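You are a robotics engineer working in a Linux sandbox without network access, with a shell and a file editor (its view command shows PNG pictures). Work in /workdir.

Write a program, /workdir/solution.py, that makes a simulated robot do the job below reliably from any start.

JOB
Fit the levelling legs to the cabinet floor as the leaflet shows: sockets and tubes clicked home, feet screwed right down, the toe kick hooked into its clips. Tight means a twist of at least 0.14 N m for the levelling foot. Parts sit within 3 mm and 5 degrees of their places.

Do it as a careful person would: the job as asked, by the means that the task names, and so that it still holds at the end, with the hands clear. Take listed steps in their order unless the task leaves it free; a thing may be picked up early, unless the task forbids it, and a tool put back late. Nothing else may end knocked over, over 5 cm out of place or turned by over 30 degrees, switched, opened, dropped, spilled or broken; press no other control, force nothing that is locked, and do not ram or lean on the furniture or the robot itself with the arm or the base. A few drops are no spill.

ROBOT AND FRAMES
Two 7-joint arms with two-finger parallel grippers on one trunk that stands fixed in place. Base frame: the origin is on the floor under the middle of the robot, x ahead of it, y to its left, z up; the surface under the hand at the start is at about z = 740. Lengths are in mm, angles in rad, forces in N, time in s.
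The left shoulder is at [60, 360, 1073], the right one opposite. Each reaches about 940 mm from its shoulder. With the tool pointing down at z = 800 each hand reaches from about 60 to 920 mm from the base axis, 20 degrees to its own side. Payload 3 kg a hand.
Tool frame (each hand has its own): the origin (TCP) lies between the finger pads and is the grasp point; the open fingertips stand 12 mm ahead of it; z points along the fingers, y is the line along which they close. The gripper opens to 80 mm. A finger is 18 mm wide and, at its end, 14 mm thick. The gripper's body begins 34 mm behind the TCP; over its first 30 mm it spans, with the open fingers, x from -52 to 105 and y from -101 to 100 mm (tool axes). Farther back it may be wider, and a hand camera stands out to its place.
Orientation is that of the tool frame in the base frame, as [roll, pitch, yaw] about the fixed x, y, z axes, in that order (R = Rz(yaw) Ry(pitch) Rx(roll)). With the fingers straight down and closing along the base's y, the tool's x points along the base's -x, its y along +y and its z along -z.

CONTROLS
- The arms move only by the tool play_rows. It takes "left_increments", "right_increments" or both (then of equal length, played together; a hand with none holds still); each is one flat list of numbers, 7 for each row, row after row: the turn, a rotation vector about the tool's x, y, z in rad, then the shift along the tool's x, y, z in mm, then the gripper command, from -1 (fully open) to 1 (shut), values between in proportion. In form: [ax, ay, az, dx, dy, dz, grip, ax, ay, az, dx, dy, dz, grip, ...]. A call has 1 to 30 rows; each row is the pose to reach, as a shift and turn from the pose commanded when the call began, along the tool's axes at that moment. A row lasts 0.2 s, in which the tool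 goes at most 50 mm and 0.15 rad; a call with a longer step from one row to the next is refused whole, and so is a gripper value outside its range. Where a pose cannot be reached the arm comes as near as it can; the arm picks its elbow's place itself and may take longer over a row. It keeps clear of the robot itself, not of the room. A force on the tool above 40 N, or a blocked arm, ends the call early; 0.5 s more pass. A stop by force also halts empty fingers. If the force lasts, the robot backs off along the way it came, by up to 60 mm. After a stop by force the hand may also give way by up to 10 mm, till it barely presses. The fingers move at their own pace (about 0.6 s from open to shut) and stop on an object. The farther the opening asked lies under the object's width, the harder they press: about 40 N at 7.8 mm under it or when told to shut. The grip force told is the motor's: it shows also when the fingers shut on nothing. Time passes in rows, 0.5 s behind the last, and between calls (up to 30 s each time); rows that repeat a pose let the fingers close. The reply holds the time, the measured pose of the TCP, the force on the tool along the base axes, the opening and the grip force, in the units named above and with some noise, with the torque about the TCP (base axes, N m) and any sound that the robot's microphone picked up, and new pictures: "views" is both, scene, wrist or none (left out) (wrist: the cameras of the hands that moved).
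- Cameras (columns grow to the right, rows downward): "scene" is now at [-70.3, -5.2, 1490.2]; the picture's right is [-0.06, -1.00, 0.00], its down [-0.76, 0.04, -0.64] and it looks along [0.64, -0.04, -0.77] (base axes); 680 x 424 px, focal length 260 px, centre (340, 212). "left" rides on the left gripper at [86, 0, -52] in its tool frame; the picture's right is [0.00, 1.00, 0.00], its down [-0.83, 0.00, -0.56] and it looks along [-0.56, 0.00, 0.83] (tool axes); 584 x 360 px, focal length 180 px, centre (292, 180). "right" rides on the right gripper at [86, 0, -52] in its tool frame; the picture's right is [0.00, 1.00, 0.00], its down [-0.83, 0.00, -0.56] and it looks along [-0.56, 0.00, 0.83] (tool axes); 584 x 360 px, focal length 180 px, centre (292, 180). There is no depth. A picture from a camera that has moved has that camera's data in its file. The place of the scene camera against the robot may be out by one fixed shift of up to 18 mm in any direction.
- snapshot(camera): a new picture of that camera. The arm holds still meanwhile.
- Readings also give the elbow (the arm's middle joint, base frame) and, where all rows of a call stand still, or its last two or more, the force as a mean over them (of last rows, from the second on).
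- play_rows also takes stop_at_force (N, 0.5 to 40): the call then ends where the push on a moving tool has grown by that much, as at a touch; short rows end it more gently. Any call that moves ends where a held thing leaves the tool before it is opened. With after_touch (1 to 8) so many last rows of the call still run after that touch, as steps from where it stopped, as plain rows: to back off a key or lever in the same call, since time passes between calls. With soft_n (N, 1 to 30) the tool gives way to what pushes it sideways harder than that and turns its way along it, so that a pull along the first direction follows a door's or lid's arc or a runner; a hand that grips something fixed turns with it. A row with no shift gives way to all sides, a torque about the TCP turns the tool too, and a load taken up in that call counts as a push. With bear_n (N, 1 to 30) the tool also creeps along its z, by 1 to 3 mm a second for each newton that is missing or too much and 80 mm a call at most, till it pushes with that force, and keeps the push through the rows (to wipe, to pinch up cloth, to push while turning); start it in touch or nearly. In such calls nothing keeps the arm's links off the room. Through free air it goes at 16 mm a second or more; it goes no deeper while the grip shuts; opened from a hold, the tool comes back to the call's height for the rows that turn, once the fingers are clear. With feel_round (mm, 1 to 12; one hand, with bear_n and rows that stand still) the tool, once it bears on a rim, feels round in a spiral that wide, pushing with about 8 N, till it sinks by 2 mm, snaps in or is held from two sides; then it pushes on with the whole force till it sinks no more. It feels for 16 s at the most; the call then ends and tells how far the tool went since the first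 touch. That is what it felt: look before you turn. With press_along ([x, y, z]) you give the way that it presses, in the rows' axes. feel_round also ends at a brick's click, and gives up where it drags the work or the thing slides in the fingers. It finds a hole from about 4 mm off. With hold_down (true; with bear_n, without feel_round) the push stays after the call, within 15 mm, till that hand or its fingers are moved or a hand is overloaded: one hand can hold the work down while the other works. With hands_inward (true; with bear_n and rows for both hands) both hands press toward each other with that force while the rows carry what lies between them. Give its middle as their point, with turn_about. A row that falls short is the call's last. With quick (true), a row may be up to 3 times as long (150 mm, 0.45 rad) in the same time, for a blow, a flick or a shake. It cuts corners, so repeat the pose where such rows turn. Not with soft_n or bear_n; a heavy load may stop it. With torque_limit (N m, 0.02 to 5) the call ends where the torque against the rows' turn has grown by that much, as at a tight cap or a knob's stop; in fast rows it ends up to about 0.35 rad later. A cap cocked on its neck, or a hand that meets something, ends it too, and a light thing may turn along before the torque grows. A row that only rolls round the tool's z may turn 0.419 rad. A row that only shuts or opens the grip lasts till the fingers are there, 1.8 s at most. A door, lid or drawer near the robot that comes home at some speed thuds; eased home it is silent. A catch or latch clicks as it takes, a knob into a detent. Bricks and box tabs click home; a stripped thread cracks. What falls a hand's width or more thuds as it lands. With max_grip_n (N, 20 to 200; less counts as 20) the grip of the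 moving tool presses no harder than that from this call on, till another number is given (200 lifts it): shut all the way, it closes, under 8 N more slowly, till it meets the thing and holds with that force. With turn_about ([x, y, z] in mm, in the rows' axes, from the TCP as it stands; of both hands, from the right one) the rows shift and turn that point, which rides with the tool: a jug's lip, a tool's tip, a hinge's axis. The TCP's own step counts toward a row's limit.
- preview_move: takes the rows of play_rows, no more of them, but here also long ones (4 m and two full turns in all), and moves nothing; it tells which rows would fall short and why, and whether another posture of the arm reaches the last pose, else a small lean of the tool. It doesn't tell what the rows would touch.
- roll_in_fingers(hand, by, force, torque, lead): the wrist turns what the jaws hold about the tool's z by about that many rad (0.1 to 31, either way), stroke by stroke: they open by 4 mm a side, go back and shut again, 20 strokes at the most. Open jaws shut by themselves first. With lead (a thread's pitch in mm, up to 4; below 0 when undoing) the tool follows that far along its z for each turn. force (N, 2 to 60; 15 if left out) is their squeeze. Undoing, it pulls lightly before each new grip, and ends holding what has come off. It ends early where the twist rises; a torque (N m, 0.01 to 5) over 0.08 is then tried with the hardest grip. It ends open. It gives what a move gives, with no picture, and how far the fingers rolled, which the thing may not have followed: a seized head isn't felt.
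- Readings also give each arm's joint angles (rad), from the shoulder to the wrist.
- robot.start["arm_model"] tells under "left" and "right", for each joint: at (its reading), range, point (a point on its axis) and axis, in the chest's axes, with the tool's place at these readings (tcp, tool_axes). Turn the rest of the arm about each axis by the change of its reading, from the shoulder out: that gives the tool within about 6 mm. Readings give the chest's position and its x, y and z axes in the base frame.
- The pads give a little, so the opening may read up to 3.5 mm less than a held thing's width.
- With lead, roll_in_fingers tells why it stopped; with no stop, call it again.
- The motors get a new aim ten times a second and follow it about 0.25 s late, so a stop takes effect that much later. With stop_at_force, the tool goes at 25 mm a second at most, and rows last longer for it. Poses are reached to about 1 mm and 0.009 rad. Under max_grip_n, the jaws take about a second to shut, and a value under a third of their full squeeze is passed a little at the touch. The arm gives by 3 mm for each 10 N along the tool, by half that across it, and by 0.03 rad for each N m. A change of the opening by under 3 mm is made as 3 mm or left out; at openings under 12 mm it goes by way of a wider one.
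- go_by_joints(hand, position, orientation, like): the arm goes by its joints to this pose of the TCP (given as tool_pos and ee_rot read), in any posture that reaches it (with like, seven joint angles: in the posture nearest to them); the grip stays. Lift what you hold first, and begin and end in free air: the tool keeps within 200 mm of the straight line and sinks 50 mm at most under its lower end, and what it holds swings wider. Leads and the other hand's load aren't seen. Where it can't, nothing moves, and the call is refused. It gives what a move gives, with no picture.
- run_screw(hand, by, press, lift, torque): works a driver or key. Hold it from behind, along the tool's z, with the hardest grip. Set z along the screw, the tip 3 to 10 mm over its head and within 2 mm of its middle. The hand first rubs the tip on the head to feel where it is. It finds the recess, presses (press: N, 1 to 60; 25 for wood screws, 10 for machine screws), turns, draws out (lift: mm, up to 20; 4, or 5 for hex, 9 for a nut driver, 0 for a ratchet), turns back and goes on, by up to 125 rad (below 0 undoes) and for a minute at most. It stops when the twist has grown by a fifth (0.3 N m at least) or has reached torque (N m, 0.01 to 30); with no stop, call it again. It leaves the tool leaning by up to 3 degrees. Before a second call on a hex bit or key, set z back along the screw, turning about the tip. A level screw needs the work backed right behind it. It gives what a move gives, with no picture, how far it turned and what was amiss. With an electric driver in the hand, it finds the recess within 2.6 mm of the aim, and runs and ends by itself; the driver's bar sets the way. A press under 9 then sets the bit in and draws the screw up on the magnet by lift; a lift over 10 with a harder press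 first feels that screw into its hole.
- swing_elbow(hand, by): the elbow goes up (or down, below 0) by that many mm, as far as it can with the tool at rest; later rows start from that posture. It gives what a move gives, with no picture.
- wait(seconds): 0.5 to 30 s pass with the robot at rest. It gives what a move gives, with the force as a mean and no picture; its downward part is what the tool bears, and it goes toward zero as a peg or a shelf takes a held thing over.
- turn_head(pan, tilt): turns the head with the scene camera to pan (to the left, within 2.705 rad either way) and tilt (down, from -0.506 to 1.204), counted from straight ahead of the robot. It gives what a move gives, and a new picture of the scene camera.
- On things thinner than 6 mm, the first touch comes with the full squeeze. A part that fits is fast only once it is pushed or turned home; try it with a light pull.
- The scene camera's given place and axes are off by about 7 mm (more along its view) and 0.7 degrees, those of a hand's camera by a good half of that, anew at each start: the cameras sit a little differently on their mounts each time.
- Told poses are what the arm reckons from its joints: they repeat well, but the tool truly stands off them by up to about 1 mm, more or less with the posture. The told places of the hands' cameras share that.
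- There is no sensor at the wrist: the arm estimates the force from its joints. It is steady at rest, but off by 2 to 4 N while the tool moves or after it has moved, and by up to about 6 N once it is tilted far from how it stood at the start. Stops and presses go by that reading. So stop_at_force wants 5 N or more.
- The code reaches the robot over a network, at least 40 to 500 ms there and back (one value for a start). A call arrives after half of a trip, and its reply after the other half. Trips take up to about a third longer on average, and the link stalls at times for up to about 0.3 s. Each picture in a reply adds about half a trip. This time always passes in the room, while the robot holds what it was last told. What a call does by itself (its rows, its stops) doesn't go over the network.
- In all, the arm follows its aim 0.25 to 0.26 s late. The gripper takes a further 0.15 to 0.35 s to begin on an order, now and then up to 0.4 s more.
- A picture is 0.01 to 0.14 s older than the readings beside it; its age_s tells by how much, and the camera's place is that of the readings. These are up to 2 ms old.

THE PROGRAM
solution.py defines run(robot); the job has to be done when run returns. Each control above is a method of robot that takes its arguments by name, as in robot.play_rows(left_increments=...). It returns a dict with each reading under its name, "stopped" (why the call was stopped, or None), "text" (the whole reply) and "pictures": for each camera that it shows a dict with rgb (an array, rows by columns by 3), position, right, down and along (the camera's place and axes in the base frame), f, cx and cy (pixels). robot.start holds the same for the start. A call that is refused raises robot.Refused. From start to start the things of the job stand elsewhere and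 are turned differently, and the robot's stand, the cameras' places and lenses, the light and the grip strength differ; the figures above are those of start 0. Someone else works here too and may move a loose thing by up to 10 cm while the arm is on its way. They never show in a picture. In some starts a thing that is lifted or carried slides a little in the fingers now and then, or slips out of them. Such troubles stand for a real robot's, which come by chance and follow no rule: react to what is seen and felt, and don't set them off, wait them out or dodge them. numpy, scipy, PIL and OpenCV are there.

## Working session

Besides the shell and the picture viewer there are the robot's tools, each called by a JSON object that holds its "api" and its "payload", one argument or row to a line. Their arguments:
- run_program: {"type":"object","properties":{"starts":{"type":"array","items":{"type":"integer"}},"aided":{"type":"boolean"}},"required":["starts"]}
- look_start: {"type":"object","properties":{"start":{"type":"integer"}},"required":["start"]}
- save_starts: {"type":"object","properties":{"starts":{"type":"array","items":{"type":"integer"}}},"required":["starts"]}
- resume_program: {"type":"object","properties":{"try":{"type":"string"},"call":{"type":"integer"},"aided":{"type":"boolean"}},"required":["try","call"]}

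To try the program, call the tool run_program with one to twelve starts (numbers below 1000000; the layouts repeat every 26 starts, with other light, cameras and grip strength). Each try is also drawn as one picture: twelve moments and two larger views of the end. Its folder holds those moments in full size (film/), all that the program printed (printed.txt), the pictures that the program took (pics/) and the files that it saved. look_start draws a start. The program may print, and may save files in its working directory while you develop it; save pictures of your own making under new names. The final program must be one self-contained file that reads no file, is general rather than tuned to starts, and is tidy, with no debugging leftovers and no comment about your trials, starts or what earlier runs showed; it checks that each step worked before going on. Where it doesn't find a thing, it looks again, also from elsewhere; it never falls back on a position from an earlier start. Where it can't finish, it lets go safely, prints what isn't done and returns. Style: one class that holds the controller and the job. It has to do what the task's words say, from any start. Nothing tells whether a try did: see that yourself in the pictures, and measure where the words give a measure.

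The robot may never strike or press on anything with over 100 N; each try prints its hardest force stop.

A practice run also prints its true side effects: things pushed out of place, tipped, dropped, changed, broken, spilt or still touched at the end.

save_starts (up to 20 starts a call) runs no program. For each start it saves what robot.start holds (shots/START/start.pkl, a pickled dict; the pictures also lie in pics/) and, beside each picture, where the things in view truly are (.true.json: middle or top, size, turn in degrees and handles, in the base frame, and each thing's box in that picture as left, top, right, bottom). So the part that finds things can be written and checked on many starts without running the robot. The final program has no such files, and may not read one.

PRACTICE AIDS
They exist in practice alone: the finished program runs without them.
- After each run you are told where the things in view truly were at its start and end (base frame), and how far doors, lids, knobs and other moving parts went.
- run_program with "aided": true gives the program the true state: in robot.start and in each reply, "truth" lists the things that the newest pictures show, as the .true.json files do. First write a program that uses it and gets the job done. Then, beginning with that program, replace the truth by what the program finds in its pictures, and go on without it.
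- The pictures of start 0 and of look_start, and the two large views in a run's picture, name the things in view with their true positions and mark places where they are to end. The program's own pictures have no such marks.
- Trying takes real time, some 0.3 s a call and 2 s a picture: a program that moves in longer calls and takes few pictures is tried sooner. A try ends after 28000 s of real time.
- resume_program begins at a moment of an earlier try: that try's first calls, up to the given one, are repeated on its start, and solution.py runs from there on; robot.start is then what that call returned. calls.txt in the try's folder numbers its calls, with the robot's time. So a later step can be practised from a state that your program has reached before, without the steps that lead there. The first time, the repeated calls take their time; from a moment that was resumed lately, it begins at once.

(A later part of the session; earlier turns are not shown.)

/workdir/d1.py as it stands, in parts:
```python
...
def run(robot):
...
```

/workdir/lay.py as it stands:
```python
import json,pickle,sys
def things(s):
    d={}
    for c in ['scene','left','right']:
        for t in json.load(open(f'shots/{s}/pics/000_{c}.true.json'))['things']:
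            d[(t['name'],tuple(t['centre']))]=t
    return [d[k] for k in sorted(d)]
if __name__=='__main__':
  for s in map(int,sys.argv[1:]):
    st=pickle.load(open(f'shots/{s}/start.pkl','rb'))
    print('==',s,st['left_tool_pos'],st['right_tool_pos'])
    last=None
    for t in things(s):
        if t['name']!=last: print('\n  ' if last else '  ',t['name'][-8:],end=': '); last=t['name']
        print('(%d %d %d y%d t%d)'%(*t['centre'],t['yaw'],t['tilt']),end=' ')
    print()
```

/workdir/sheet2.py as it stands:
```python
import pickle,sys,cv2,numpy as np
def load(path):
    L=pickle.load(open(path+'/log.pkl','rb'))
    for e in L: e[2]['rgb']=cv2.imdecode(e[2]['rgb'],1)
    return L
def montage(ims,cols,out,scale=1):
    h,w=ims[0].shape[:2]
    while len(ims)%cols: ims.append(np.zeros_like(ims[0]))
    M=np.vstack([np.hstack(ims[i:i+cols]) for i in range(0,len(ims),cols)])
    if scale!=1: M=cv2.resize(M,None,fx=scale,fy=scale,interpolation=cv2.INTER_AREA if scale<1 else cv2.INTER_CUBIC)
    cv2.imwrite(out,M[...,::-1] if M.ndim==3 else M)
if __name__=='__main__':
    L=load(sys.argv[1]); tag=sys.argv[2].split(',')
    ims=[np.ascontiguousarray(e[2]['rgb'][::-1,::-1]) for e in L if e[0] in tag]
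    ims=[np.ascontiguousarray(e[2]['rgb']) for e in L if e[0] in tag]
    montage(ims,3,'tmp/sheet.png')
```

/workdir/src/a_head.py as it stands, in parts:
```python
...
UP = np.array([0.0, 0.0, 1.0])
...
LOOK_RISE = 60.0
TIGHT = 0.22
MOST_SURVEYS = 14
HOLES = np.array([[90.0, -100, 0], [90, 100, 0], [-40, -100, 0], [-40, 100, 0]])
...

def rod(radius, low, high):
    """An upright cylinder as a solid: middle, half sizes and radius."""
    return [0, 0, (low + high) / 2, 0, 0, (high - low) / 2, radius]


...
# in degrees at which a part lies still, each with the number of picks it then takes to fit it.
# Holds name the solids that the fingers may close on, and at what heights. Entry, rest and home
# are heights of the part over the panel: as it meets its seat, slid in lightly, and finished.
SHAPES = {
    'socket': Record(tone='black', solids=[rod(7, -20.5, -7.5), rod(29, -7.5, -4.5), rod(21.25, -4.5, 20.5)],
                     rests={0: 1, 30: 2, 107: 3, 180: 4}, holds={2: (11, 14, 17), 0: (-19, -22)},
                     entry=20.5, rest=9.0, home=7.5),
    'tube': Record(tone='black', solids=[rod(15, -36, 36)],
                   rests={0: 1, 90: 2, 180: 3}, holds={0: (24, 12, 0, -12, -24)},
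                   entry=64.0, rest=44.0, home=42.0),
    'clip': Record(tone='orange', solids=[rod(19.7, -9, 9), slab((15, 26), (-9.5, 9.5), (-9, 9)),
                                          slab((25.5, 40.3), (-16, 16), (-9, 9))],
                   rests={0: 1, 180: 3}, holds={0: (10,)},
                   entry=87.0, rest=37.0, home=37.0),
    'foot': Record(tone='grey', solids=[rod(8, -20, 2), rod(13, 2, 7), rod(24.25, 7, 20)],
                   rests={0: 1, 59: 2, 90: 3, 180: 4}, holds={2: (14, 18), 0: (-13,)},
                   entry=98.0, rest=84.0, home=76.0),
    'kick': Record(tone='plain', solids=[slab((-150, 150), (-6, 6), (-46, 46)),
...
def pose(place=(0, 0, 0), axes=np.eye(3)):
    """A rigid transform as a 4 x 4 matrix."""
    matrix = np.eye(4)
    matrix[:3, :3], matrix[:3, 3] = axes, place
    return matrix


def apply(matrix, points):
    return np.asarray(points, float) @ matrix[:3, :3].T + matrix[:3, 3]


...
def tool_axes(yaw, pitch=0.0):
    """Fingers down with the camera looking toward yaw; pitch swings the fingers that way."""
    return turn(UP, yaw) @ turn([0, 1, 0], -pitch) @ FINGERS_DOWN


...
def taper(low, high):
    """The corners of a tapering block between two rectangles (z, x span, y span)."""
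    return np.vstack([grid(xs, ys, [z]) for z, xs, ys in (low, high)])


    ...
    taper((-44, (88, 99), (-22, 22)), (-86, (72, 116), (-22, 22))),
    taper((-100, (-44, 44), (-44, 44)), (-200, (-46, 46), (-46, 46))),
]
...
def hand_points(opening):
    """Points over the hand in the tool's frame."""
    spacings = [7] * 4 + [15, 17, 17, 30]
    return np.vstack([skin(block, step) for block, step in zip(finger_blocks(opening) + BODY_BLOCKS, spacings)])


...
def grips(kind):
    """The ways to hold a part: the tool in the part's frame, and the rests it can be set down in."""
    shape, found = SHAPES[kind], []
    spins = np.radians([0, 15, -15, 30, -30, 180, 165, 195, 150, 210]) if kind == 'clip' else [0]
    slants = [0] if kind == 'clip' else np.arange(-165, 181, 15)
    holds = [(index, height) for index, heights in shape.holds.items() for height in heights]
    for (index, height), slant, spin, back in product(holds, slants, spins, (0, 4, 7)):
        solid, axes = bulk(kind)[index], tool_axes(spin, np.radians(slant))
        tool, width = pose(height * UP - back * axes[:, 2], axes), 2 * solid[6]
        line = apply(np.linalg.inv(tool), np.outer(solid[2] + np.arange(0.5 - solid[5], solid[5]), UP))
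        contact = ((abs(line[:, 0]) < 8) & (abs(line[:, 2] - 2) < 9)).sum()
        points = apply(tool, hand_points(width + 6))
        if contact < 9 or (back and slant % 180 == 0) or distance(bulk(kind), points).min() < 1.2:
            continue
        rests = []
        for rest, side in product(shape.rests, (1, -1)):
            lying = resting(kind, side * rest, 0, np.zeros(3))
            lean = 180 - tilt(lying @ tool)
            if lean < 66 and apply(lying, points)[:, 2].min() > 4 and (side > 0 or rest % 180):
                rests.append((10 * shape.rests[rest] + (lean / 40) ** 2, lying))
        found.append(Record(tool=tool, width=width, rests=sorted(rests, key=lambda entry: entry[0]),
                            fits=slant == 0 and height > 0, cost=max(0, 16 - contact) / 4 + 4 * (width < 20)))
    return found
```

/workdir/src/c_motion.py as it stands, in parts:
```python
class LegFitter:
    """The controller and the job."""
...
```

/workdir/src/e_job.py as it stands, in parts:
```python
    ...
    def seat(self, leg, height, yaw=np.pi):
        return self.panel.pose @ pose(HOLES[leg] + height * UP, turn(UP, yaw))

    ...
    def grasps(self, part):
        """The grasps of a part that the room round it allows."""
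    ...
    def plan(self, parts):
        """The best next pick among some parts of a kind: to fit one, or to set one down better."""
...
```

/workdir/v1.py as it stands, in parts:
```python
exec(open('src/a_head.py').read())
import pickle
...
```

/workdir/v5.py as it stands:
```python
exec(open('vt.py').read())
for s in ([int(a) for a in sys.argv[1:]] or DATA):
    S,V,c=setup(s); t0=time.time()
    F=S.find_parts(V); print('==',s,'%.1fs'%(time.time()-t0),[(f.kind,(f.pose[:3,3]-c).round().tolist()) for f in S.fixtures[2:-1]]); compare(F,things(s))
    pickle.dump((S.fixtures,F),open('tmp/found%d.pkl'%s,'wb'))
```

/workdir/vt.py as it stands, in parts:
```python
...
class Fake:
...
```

```bash
cd /workdir; python3 - <<'E'
s=open('src/a_head.py').read()
s=s.replace('''def rod(radius, low, high):
    """An upright cylinder as a solid: middle, half sizes and radius."""
    return [0, 0,''','''def rod(radius, low, high, x=0.0):
    """An upright cylinder as a solid: middle, half sizes and radius."""
    return [x, 0,''')
s=s.replace("# Holds name the solids that the fingers may close on, and at what heights. Entry, rest and home\n# are heights of the part over the panel: as it meets its seat, slid in lightly, and finished.",
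"# Holds are rods that the fingers may close on, at certain heights and turns. Entry, rest and home\n# are heights of the part over the panel: as it meets its seat, slid in lightly, and finished.")
s=s.replace("rests={0: 1, 30: 2, 107: 3, 180: 4}, holds={2: (11, 14, 17), 0: (-19, -22)},","rests={0: 1, 30: 2, 107: 3, 180: 4},\n                     holds=[(rod(21.25, -1.5, 20.5), (11, 14, 17), [0]), (rod(7, -20.5, -7.5), (-22,), [0])],")
s=s.replace("rests={0: 1, 90: 2, 180: 3}, holds={0: (24, 12, 0, -12, -24)},","rests={0: 1, 90: 2, 180: 3},\n                   holds=[(rod(15, -36, 36), (24, 12, 0, -12, -24), [0])],")
s=s.replace("rests={0: 1, 180: 3}, holds={0: (10,)},","rests={0: 1},\n                   holds=[(rod(30, -9, 9, 10.3), (6, 10), [90, 270]),\n                          (rod(19.7, -9, 9), (6, 10), [0, 15, 30, 150, 165, 180, 195, 210, 330, 345])],")
s=s.replace("rests={0: 1, 59: 2, 90: 3, 180: 4}, holds={2: (14, 18), 0: (-13,)},","rests={0: 1, 59: 2, 90: 3, 180: 4},\n                   holds=[(rod(24.25, 7, 20), (10, 14, 18), [0]), (rod(8, -20, 2), (-13,), [0])],")
s=s.replace("""    taper((-100, (-44, 44)""","""    taper((-64, (26, 76), (-15, 15)), (-100, (30, 90), (-15, 15))),
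    taper((-100, (-44, 44)""").replace("[15, 17, 17, 30]","[15, 17, 15, 17, 30]")
i=s.index("    spins = np.radians([0, 15"); j=s.index("        line = apply(")
s=s[:i]+'''    holds = [(np.array(solid), *way) for solid, heights, spins in shape.holds for way in product(heights, spins)]
    for (solid, height, spin), slant, back in product(holds, range(-170, 181, 10), (0, 4, 7)):
        axes = tool_axes(np.radians(spin), np.radians(slant))
        tool, width = pose([solid[0], 0, height] - back * axes[:, 2], axes), 2 * solid[6]
'''+s[j:]
s=s.replace("np.outer(solid[2] + np.arange(0.5 - solid[5], solid[5]), UP))","solid[:3] + np.outer(np.arange(0.5 - solid[5], solid[5]), UP))")
s=s.replace("rests.append((10 * shape.rests[rest]","rests.append((PICK_COST * shape.rests[rest]")
s=s.replace("""        found.append(Record(tool=tool, width=width, rests=sorted(rests, key=lambda entry: entry[0]),
                            fits=slant == 0 and height > 0, cost=max(0, 16 - contact) / 4 + 4 * (width < 20)))
""","""        if rests:
            found.append(Record(tool=tool, width=width, rests=sorted(rests, key=lambda entry: entry[0]),
                                fits=slant == 0 and height >= 10, cost=max(0, 16 - contact) / 4 + 100 / width))
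""")
s=s.replace("TIGHT = 0.22\n","PICK_COST = 20.0\nTIGHT = 0.22\n")
open('src/a_head.py','w').write(s)
E
cat > p2.py <<'E'
exec(open('vt.py').read())
for g in grips('tube'):
    if g.rests[0][0]<30: print('%.0f/%.0f'%(np.degrees(np.arctan2(g.tool[0,2],-g.tool[2,2])),g.tool[2,3]),end=' ')
s=0
S=LegFitter(Fake(s)); S.fixtures,S.loose=pickle.load(open('tmp/found%d.pkl'%s,'rb')); S.panel=S.fixtures[0]
S.loose=[p for p in S.loose if p.kind in('clip','foot')]
for k in('socket','tube'):
    for l in range(4): S.fitted.append(Record(kind=k,leg=l,pose=S.seat(l,SHAPES[k].home)))
for p in S.loose:
    if p.kind=='clip': print(p.pose,len(S.grasps(p)))
import cProfile
cProfile.run("p=S.plan([p for p in S.loose if p.kind=='clip']); print(p and p.cost)",'tmp/prof')
import pstats; pstats.Stats('tmp/prof').sort_stats('tottime').print_stats(6)
E
python3 p2.py
```

```text
-60/24 -60/26 -60/28 -50/24 -50/27 -50/28 -40/24 -40/27 -40/29 -30/24 -30/27 -30/30 -20/24 -20/28 -20/31 -10/24 -10/28 -10/31 0/24 10/24 10/28 10/31 20/24 20/28 20/31 30/24 30/27 30/30 40/24 40/27 40/29 50/24 50/27 50/28 -60/12 -60/14 -60/16 -50/12 -50/15 -50/16 -40/12 -40/15 -40/17 -30/12 -30/15 -30/18 -20/12 -20/16 -20/19 -10/12 -10/16 -10/19 0/12 10/12 10/16 10/19 20/12 20/16 20/19 30/12 30/15 30/18 40/12 40/15 40/17 50/16 -60/0 -60/2 -60/4 -50/0 -50/3 -50/4 -40/3 -40/5 -30/6 -20/7 -10/7 10/7 20/7 30/6 40/3 40/5 -50/-8 [[  -0.51   -0.86    0.    492.68]
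 [  -0.86    0.51    0.02 -225.54]
 [  -0.02    0.01   -1.    748.57]
 [   0.      0.      0.      1.  ]] 0
[[   0.95    0.3     0.    537.36]
 [  -0.3     0.95   -0.01 -344.54]
 [  -0.      0.01    1.    748.7 ]
 [   0.      0.      0.      1.  ]] 16
30.082053004634805
Sun Dec 27 06:58:04 2026    tmp/prof

         2095167 function calls in 1.549 seconds

   Ordered by: internal time
   List reduced from 201 to 6 due to restriction <6>

   ncalls  tottime  percall  cumtime  percall filename:lineno(function)
     1476    0.174    0.000    0.705    0.000 <string>:553(forward)
    28486    0.105    0.000    0.105    0.000 {method 'reduce' of 'numpy.ufunc' objects}
      143    0.066    0.000    0.504    0.004 <string>:628(clearance)
```

```bash
cd /workdir; python3 v5.py >/dev/null; (python3 p1.py 0 1 4 5 8 > tmp/a.txt &  python3 p1.py 9 10 12 14 19 25 > tmp/b.txt; wait); cat tmp/a.txt tmp/b.txt | sed 's/lean/L/g'
```

```text
socket 192 3 192
tube 286 2 286
clip 170 12 170
foot 283 3 283
926
== 0
   socket l t2 L2 g25 c2 >L1 | l t2 L2 g25 c2 >L2 | l t2 L2 g10 c3 >L3 | l t20 L10 g12 c22 >r0/9 | r t0 L0 g19 c2 >L0
   tube l t90 L40 g11 c26 >r0/50 | r t0 L0 g24 c3 >L0 | l t93 L43 g9 c27 >r0/50 | r t0 L0 g24 c3 >L3 | l t84 L24 g2 c36 >r0/59 | l t0 L0 g25 c3 >L1 | l t89 L0 g16 c43 >r89/0 | l t89 L0 g10 c44 >r89/0 | r t89 L30 g5 c30 >r0/59 | l t0 L0 g25 c3 >L2
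   clip r t0 L0 g11 c4 >L3 | r t0 L9 g2 c34 >r0/9 | r t0 L0 g7 c6 >L2
   foot r t2 L2 g12 c3 >L0 | r t6 L6 g7 c5 >L3 | l t60 L40 g13 c24 >r0/20 | l t0 L0 g20 c3 >L1 | r t58 L25 g4 c35 >r0/59 | l t0 L0 g20 c3 >L2
   74s
== 1
   socket l t2 L2 g25 c2 >L1 | l t3 L3 g11 c3 >L2 | l t30 L30 g9 c4 >L3 | l t2 L47 g25 c27 >r0/50 | r t0 L0 g22 c2 >L0
   tube l t86 L36 g12 c26 >r0/50 | r t0 L0 g25 c3 >L0 | l t92 L32 g8 c27 >r0/59 | r t0 L0 g25 c3 >L3 | l t90 L40 g2 c34 >r0/50 | r t0 L0 g25 c3 >L2 | l t85 L4 g16 c43 >r89/0 | l t89 L0 g10 c44 >r89/0 | l t89 L0 g10 c44 >r89/0 | l t89 L0 g10 c44 >r89/0 | l t89 L0 g10 c44 >r89/0 | l t89 L0 g10 c44 >r89/0 | l t89 L0 g10 c44 >r89/0 | l t89 L0 g10 c44 >r89/0
   clip r t0 L0 g10 c4 >L3 | r t0 L9 g14 c26 >r0/9 | l t0 L0 g7 c6 >L2
   foot r t2 L2 g11 c3 >L0 | r t1 L1 g14 c3 >L3 | r t1 L9 g12 c25 >r0/9 | r t0 L0 g13 c3 >L2
   73s
== 4
   socket l t4 L4 g11 c3 >L0 | l t30 L30 g16 c3 >L2 | l t4 L4 g10 c3 >L1 | l t30 L30 g4 c9 >L3
   tube l t90 L40 g11 c26 >r0/50 | r t0 L0 g25 c3 >L2 | l t92 L32 g8 c28 >r0/59 | r t0 L0 g25 c3 >L0 | l t86 L36 g5 c31 >r0/50 | r t0 L0 g14 c3 >L3 | l t89 L15 g3 c51 >r89/0 | l t89 L30 g6 c31 >r0/59 | l t0 L0 g25 c3 >L1
   clip l t0 L0 g14 c4 >L2 | r t0 L0 g14 c4 >L3
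   foot r t1 L1 g12 c3 >L2 | r t4 L4 g25 c3 >L0 | r t0 L0 g4 c8 >L3 | r t1 L30 g10 c26 >r0/30 | l t0 L0 g20 c3 >L1
   58s
== 5
   socket l t1 L1 g11 c3 >L1 | l t30 L30 g12 c3 >L3 | l t1 L8 g25 c23 >r0/9 | l t0 L0 g22 c2 >L2 | l t30 L0 g14 c23 >r0/30 | r t0 L0 g22 c2 >L0
   tube l t91 L31 g9 c27 >r0/59 | l t0 L0 g25 c3 >L3 | l t89 L0 g13 c43 >r89/0 | r t89 L30 g6 c30 >r0/59 | l t0 L0 g16 c3 >L1 | l t92 L2 g14 c43 >r89/0 | l t89 L0 g10 c44 >r89/0 | l t89 L30 g6 c30 >r0/59 | l t0 L0 g25 c3 >L2 | l t89 L0 g16 c44 >r89/0 | l t89 L30 g6 c30 >r0/59 | r t0 L0 g25 c3 >L0
   clip r t0 L0 g17 c4 >L2 | r t0 L0 g10 c4 >L3
   foot r t9 L9 g6 c6 >L2 | r t2 L2 g5 c7 >L3 | r t3 L21 g14 c24 >r0/20 | l t0 L0 g22 c3 >L1 | NONE
   66s
== 8
   socket l t1 L1 g25 c2 >L1 | l t1 L1 g11 c3 >L2 | l t29 L29 g14 c3 >L3 | l t30 L10 g20 c23 >r0/20 | r t0 L0 g19 c2 >L0
   tube r t90 L40 g12 c26 >r0/50 | r t0 L0 g25 c3 >L3 | l t92 L32 g6 c31 >r0/59 | r t0 L0 g16 c3 >L0 | l t90 L30 g3 c33 >r0/59 | r t0 L0 g16 c3 >L1 | l t90 L0 g17 c43 >r89/0 | l t89 L30 g6 c30 >r0/59 | r t0 L0 g25 c3 >L2
   clip r t0 L0 g17 c4 >L3 | r t0 L0 g10 c5 >L2
   foot r t1 L1 g25 c3 >L3 | r t4 L4 g22 c3 >L0 | r t2 L2 g3 c9 >L2 | r t37 L22 g12 c43 >r59/0 | l t59 L29 g13 c24 >r0/30 | r t0 L0 g20 c3 >L1
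   63s
socket 192 3 192
tube 286 2 286
clip 170 12 170
foot 283 3 283
926
== 9
   socket l t8 L8 g20 c2 >L0 | l t2 L2 g11 c3 >L1 | l t30 L30 g25 c3 >L2 | l t30 L10 g15 c23 >r0/20 | l t0 L0 g19 c2 >L3
   tube l t92 L42 g12 c26 >r0/50 | l t0 L0 g25 c3 >L0 | l t89 L29 g15 c29 >r0/59 | l t0 L0 g25 c3 >L1 | r t90 L0 g14 c43 >r89/0 | r t89 L29 g15 c26 >r0/59 | l t0 L0 g25 c3 >L2 | l t89 L40 g5 c30 >r0/50 | l t0 L0 g25 c3 >L3
   clip l t0 L0 g16 c4 >L2 | r t0 L0 g9 c4 >L3
   foot r t2 L2 g17 c3 >L3 | r t3 L3 g3 c9 >L0 | r t2 L17 g25 c23 >r0/20 | l t0 L0 g20 c3 >L1 | r t2 L17 g9 c24 >r0/20 | l t0 L0 g20 c3 >L2
   78s
== 10
   socket l t1 L1 g11 c3 >L3 | l t29 L29 g13 c3 >L1 | l t28 L1 g12 c23 >r0/30 | l t0 L0 g19 c2 >L2 | l t30 L21 g11 c24 >r0/20 | r t0 L0 g22 c2 >L0
   tube l t86 L36 g10 c26 >r0/50 | l t0 L0 g25 c3 >L3 | l t88 L38 g11 c26 >r0/50 | l t0 L0 g25 c3 >L1 | l t92 L42 g11 c26 >r0/50 | l t0 L0 g25 c3 >L2 | l t92 L32 g7 c28 >r0/59 | r t0 L0 g19 c3 >L0
   clip r t0 L0 g17 c4 >L2 | NONE
   foot r t3 L3 g25 c3 >L2 | r t7 L7 g7 c6 >L3 | r t2 L2 g6 c6 >L0 | r t1 L8 g21 c23 >r0/9 | l t0 L0 g22 c3 >L1
   69s
== 12
   socket l t2 L2 g25 c2 >L3 | r t1 L1 g11 c3 >L1 | l t2 L2 g18 c23 >r0/0 | r t0 L0 g19 c2 >L0 | l t2 L7 g10 c23 >r0/9 | r t0 L0 g19 c2 >L2
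   tube r t2 L2 g16 c3 >L1 | r t86 L36 g7 c28 >r0/50 | l t0 L0 g21 c3 >L3 | l t91 L18 g16 c45 >r89/19 | r t89 L0 g10 c45 >r89/0 | l t89 L0 g10 c45 >r89/0 | r t89 L30 g6 c30 >r0/59 | r t0 L0 g16 c3 >L0 | l t93 L23 g9 c45 >r89/19 | r t89 L30 g6 c30 >r0/59 | r t0 L0 g16 c3 >L2
   clip r t0 L0 g13 c4 >L3 | r t0 L0 g6 c7 >L2
   foot r t1 L1 g16 c3 >L1 | r t1 L1 g25 c3 >L0 | r t0 L0 g9 c3 >L3 | r t0 L29 g18 c27 >r0/30 | r t0 L0 g20 c3 >L2
   87s
== 14
   socket l t1 L1 g21 c2 >L0 | l t2 L2 g25 c2 >L1 | l t1 L1 g11 c3 >L2 | l t30 L10 g16 c23 >r0/20 | r t0 L0 g22 c2 >L3
   tube l t1 L1 g25 c3 >L2 | r t89 L29 g7 c28 >r0/59 | r t0 L0 g25 c3 >L3 | l t87 L37 g2 c35 >r0/50 | r t0 L0 g25 c3 >L0 | l t90 L40 g9 c28 >r0/50 | l t0 L0 g25 c3 >L1
   clip r t0 L0 g13 c4 >L3 | NONE
   foot r t1 L1 g25 c3 >L3 | r t9 L9 g25 c3 >L0 | r t2 L2 g20 c4 >L2 | r t58 L41 g5 c51 >r59/41 | r t59 L21 g13 c44 >r59/21 | r t59 L1 g12 c26 >r0/59 | l t0 L0 g12 c3 >L1
   64s
== 19
   socket l t1 L1 g11 c3 >L1 | l t30 L30 g13 c3 >L2 | r t29 L29 g9 c4 >L3 | l t30 L10 g13 c23 >r0/20 | r t0 L0 g22 c2 >L0
   tube l t1 L1 g25 c3 >L1 | l t93 L43 g9 c27 >r0/50 | r t0 L0 g25 c3 >L2 | l t90 L0 g12 c43 >r89/0 | r t89 L0 g10 c44 >r89/0 | r t89 L0 g10 c44 >r89/0 | l t89 L30 g6 c30 >r0/59 | r t0 L0 g16 c3 >L3 | r t90 L0 g5 c47 >r89/0 | r t89 L0 g10 c44 >r89/0 | l t89 L30 g6 c30 >r0/59 | r t0 L0 g17 c3 >L0
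   clip l t0 L0 g12 c4 >L2 | r t0 L0 g6 c7 >L3
   foot r t1 L1 g13 c3 >L2 | r t1 L1 g12 c3 >L3 | r t1 L1 g2 c12 >L0 | r t0 L40 g11 c28 >r0/39 | l t0 L0 g7 c5 >L1
   62s
== 25
   socket l t1 L1 g18 c2 >L3 | l t2 L2 g11 c3 >L2 | l t1 L1 g11 c3 >L1 | l t30 L30 g19 c3 >L0
   tube l t90 L30 g11 c27 >r0/59 | l t0 L0 g25 c3 >L3 | r t89 L29 g5 c30 >r0/59 | l t0 L0 g25 c3 >L2 | l t89 L29 g14 c26 >r0/59 | l t0 L0 g25 c3 >L1 | l t90 L0 g11 c43 >r89/0 | l t89 L0 g10 c44 >r89/0 | r t89 L30 g6 c30 >r0/59 | l t0 L0 g16 c3 >L0
   clip r t1 L1 g7 c6 >L3 | r t0 L0 g15 c4 >L2
   foot r t0 L0 g25 c3 >L3 | r t5 L5 g11 c3 >L0 | l t59 L59 g2 c15 >L2 | r t57 L13 g14 c27 >r0/50 | l t0 L0 g23 c3 >L1
   55s
```

```bash
cd /workdir && ls && wc -l src/*.py && cat src/a_head.py
```

```text
base.py
cal0.py
d1.py
e1.py
e2.py
e3.py
e4.py
e5.py
e6.py
e7.py
kin.py
lay.py
p1.py
p2.py
pics
rect.py
runs
sheet.py
sheet2.py
shots
solution.py
src
start0
tmp
v0.py
v1.py
v2.py
v3.py
v4.py
v5.py
v6.py
v7.py
v8.py
v9.py
vt.py
  264 src/a_head.py
  257 src/b_vision.py
  227 src/c_motion.py
  242 src/d_see.py
  360 src/e_job.py
 1350 total
"""Fit the levelling legs and the toe kick to a cabinet floor, in the order of the leaflet.

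The hand cameras are calibrated on the floor panel, the parts are found by fitting their
outlines, and every grasp is planned against a model of the bench. Lengths are in mm.
"""
from functools import cache
from itertools import product
from types import SimpleNamespace as Record

import cv2
import numpy as np
from scipy.optimize import least_squares
from scipy.spatial.transform import Rotation

HANDS = ('left', 'right')
SIDE = {'left': 1, 'right': -1}
OTHER = {'left': 'right', 'right': 'left'}
UP = np.array([0.0, 0.0, 1.0])
FINGERS_DOWN = np.diag([-1.0, 1.0, -1.0])
CAMERA_AT = np.array([86.0, 0.0, -52.0])
CAMERA_LOOKS = np.array([-0.563, 0.0, 0.826])

BENCH_Z = 740.0
PANEL_HALF = np.array([140.0, 150.0])
PANEL_THICKNESS = 18.0
CLEAR_Z = 880.0
BACK_OFF = 45.0
LOOK_RISE = 60.0
PICK_COST = 20.0
TIGHT = 0.22
MOST_SURVEYS = 14
HOLES = np.array([[90.0, -100, 0], [90, 100, 0], [-40, -100, 0], [-40, 100, 0]])
HOLE_RADIUS = 7.2
NEEDED = {'socket': 4, 'tube': 4, 'clip': 2, 'foot': 4}


class Lost(Exception):
    """A part is not where it was thought to be."""


class Unfinished(Exception):
    """The job cannot be carried on."""


def rod(radius, low, high, x=0.0):
    """An upright cylinder as a solid: middle, half sizes and radius."""
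    return [x, 0, (low + high) / 2, 0, 0, (high - low) / 2, radius]


def slab(xs, ys, zs):
    """A box as a solid: middle, half sizes and radius."""
    spans = np.array([xs, ys, zs], float)
    return [*spans.mean(1), *np.ptp(spans, axis=1) / 2, 0]


# A part's z points up once it is fitted, and a clip's x points to its pocket. Rests are the tilts
# in degrees at which a part lies still, each with the number of picks it then takes to fit it.
# Holds are rods that the fingers may close on, at certain heights and turns. Entry, rest and home
# are heights of the part over the panel: as it meets its seat, slid in lightly, and finished.
SHAPES = {
    'socket': Record(tone='black', solids=[rod(7, -20.5, -7.5), rod(29, -7.5, -4.5), rod(21.25, -4.5, 20.5)],
                     rests={0: 1, 30: 2, 107: 3, 180: 4},
                     holds=[(rod(21.25, -1.5, 20.5), (11, 14, 17), [0]), (rod(7, -20.5, -7.5), (-22,), [0])],
                     entry=20.5, rest=9.0, home=7.5),
    'tube': Record(tone='black', solids=[rod(15, -36, 36)],
                   rests={0: 1, 90: 2, 180: 3},
                   holds=[(rod(15, -36, 36), (24, 12, 0, -12, -24), [0])],
                   entry=64.0, rest=44.0, home=42.0),
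    'clip': Record(tone='orange', solids=[rod(19.7, -9, 9), slab((15, 26), (-9.5, 9.5), (-9, 9)),
                                          slab((25.5, 40.3), (-16, 16), (-9, 9))],
                   rests={0: 1},
                   holds=[(rod(30, -9, 9, 10.3), (6, 10), [90, 270]),
                          (rod(19.7, -9, 9), (6, 10), [0, 15, 30, 150, 165, 180, 195, 210, 330, 345])],
                   entry=87.0, rest=37.0, home=37.0),
    'foot': Record(tone='grey', solids=[rod(8, -20, 2), rod(13, 2, 7), rod(24.25, 7, 20)],
                   rests={0: 1, 59: 2, 90: 3, 180: 4},
                   holds=[(rod(24.25, 7, 20), (10, 14, 18), [0]), (rod(8, -20, 2), (-13,), [0])],
                   entry=98.0, rest=84.0, home=76.0),
    'kick': Record(tone='plain', solids=[slab((-150, 150), (-6, 6), (-46, 46)),
                                         slab((-110, -90), (6, 16), (-16, 9)), slab((90, 110), (6, 16), (-16, 9))]),
    'panel': Record(tone='plain', solids=[slab((-140, 140), (-150, 150), (-18, 0))]),
    'rack': Record(tone='wood', solids=[slab((-75, 75), (-75, 75), (-1, 0))],
                   bulk=[slab((-75, 75), (-75, 75), (-30, 0))]),
    'leaflet': Record(tone='white', solids=[slab((0, 320), (-211, 211), (-1, 0))],
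                      bulk=[slab((-4, 330), (-215, 215), (-160, 3))]),
    'jig': Record(solids=[slab(sorted((80 * x, 157 * x)), sorted((90 * y, 167 * y)), (-18, -3))
                          for x in (-1, 1) for y in (-1, 1)]),
    'holder': Record(solids=[slab((x - 11, x + 11), (-26, 26), (-52, -28)) for x in (-50, 50)]),
}


# ---------------------------------------------------------------------------- geometry

def unit(v):
    v = np.asarray(v, float)
    return v / (np.linalg.norm(v, axis=-1, keepdims=True) + 1e-12)


def turn(axis, angle):
    return Rotation.from_rotvec(np.asarray(axis, float) * angle).as_matrix()


def rotvec(matrix):
    return Rotation.from_matrix(matrix).as_rotvec()


def pose(place=(0, 0, 0), axes=np.eye(3)):
    """A rigid transform as a 4 x 4 matrix."""
    matrix = np.eye(4)
    matrix[:3, :3], matrix[:3, 3] = axes, place
    return matrix


def apply(matrix, points):
    return np.asarray(points, float) @ matrix[:3, :3].T + matrix[:3, 3]


def carried(matrices, points):
    """The same points under each of several transforms."""
    return points @ matrices[:, :3, :3].transpose(0, 2, 1) + matrices[:, None, :3, 3]


def shifted(matrix, by):
    moved = matrix.copy()
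    moved[..., :3, 3] += by
    return moved


def apart(first, second):
    """The distance between two poses, and the angle between their z axes in degrees."""
    return np.linalg.norm(first[:3, 3] - second[:3, 3]), tilt(np.linalg.inv(first) @ second)


def heading(vector):
    return np.arctan2(vector[1], vector[0])


def tilt(matrix):
    """The angle of the z axis from upright, in degrees."""
    return np.degrees(np.arccos(np.clip(matrix[..., 2, 2], -1, 1)))


def tool_axes(yaw, pitch=0.0):
    """Fingers down with the camera looking toward yaw; pitch swings the fingers that way."""
    return turn(UP, yaw) @ turn([0, 1, 0], -pitch) @ FINGERS_DOWN


def looking_at(target, distance, yaw=0.0, pitch=0.0):
    """The tool pose that puts a target in the middle of the hand's picture."""
    axes = tool_axes(yaw, pitch)
    return pose(target - axes @ (CAMERA_AT + distance * CAMERA_LOOKS), axes)


def circle(radius, z, count=40):
    angle = np.arange(count) * 2 * np.pi / count
    return np.column_stack([radius * np.cos(angle), radius * np.sin(angle), np.full(count, z)])


def grid(*spans):
    return np.stack(np.meshgrid(*spans, indexing='ij'), -1).reshape(-1, len(spans)).astype(float)


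def corners(solid):
    """Points whose convex hull is the solid."""
    if solid[6]:
        return np.vstack([circle(solid[6], -solid[5]), circle(solid[6], solid[5])]) + solid[:3]
    return grid([-1, 1], [-1, 1], [-1, 1]) * solid[3:6] + solid[:3]


@cache
def pieces(kind):
    return [corners(solid) for solid in SHAPES[kind].solids]


@cache
def bulk(kind):
    """The solids that a hand must keep out of."""
    return np.array(getattr(SHAPES[kind], 'bulk', SHAPES[kind].solids))


def distance(solids, points):
    """The signed distance of points from the nearest of some solids."""
    gaps = np.full(points.shape[:-1], np.inf)
    for solid in solids:
        x, y, z = np.moveaxis(abs(points - solid[:3]) - solid[3:6], -1, 0)
        flat = np.hypot(np.maximum(x, 0), np.maximum(y, 0)) + np.minimum(np.maximum(x, y), 0) - solid[6]
        gaps = np.minimum(gaps, np.hypot(np.maximum(flat, 0), np.maximum(z, 0)) + np.minimum(np.maximum(flat, z), 0))
    return gaps


def levelled(placed):
    """The same pose of a round part, turned about its axis till its y is level."""
    axis = placed[:3, 2]
    across = unit(np.cross(UP, axis)) if abs(axis[2]) < 0.9999 else unit(np.cross(axis, [1, 0, 0]))
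    return pose(placed[:3, 3], np.column_stack([np.cross(across, axis), across, axis]))


def resting(kind, degrees, yaw, place):
    """The pose of a part that lies on a place with its top tilted toward yaw."""
    axes = turn(UP, yaw) @ turn([0, 1, 0], np.radians(degrees))
    return pose(place - UP * (np.vstack(pieces(kind)) @ axes[2]).min(), axes)


def taper(low, high):
    """The corners of a tapering block between two rectangles (z, x span, y span)."""
    return np.vstack([grid(xs, ys, [z]) for z, xs, ys in (low, high)])


def finger_blocks(opening):
    """The fingers as convex blocks in the tool's frame."""
    face = opening / 2
    tip = taper((12, (-9, 9), (face, face + 14)), (-8, (-9, 9), (face, face + 15)))
    shank = taper((-8, (-9, 9), (face + 2, face + 15)), (-34, (-12, 12), (face + 6, face + 31)))
    return [block * [1, side, 1] for block in (tip, shank) for side in (1, -1)]


BODY_BLOCKS = [
    taper((-34, (-21, 21), (-100, 100)), (-100, (-32, 32), (-102, 102))),
    taper((-42, (-53, -30), (-17, 17)), (-85, (-53, -30), (-17, 17))),
    taper((-44, (88, 99), (-22, 22)), (-86, (72, 116), (-22, 22))),
    taper((-64, (26, 76), (-15, 15)), (-100, (30, 90), (-15, 15))),
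    taper((-100, (-44, 44), (-44, 44)), (-200, (-46, 46), (-46, 46))),
]


def skin(block, spacing):
    """Points over the surface of a block of eight corners."""
    cube = block.reshape(2, 2, 2, 3)
    lengths = [np.linalg.norm(np.diff(cube, axis=k), axis=-1).max() for k in range(3)]
    shares = grid(*[np.linspace(0, 1, int(np.ceil(length / spacing)) + 1) for length in lengths])
    shares = shares[((shares == 0) | (shares == 1)).any(1)]
    return np.einsum('ni,nj,nk,ijkl->nl', *[np.column_stack([1 - s, s]) for s in shares.T], cube)


@cache
def hand_points(opening):
    """Points over the hand in the tool's frame."""
    spacings = [7] * 4 + [15, 17, 15, 17, 30]
    return np.vstack([skin(block, step) for block, step in zip(finger_blocks(opening) + BODY_BLOCKS, spacings)])


@cache
def grips(kind):
    """The ways to hold a part: the tool in the part's frame, and the rests it can be set down in."""
    shape, found = SHAPES[kind], []
    holds = [(np.array(solid), *way) for solid, heights, spins in shape.holds for way in product(heights, spins)]
    for (solid, height, spin), slant, back in product(holds, range(-170, 181, 10), (0, 4, 7)):
        axes = tool_axes(np.radians(spin), np.radians(slant))
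        tool, width = pose([solid[0], 0, height] - back * axes[:, 2], axes), 2 * solid[6]
        line = apply(np.linalg.inv(tool), solid[:3] + np.outer(np.arange(0.5 - solid[5], solid[5]), UP))
        contact = ((abs(line[:, 0]) < 8) & (abs(line[:, 2] - 2) < 9)).sum()
        points = apply(tool, hand_points(width + 6))
        if contact < 9 or (back and slant % 180 == 0) or distance(bulk(kind), points).min() < 1.2:
            continue
        rests = []
        for rest, side in product(shape.rests, (1, -1)):
            lying = resting(kind, side * rest, 0, np.zeros(3))
            lean = 180 - tilt(lying @ tool)
            if lean < 66 and apply(lying, points)[:, 2].min() > 4 and (side > 0 or rest % 180):
                rests.append((PICK_COST * shape.rests[rest] + (lean / 40) ** 2, lying))
        if rests:
            found.append(Record(tool=tool, width=width, rests=sorted(rests, key=lambda entry: entry[0]),
                                fits=slant == 0 and height >= 10, cost=max(0, 16 - contact) / 4 + 100 / width))
    return found
```

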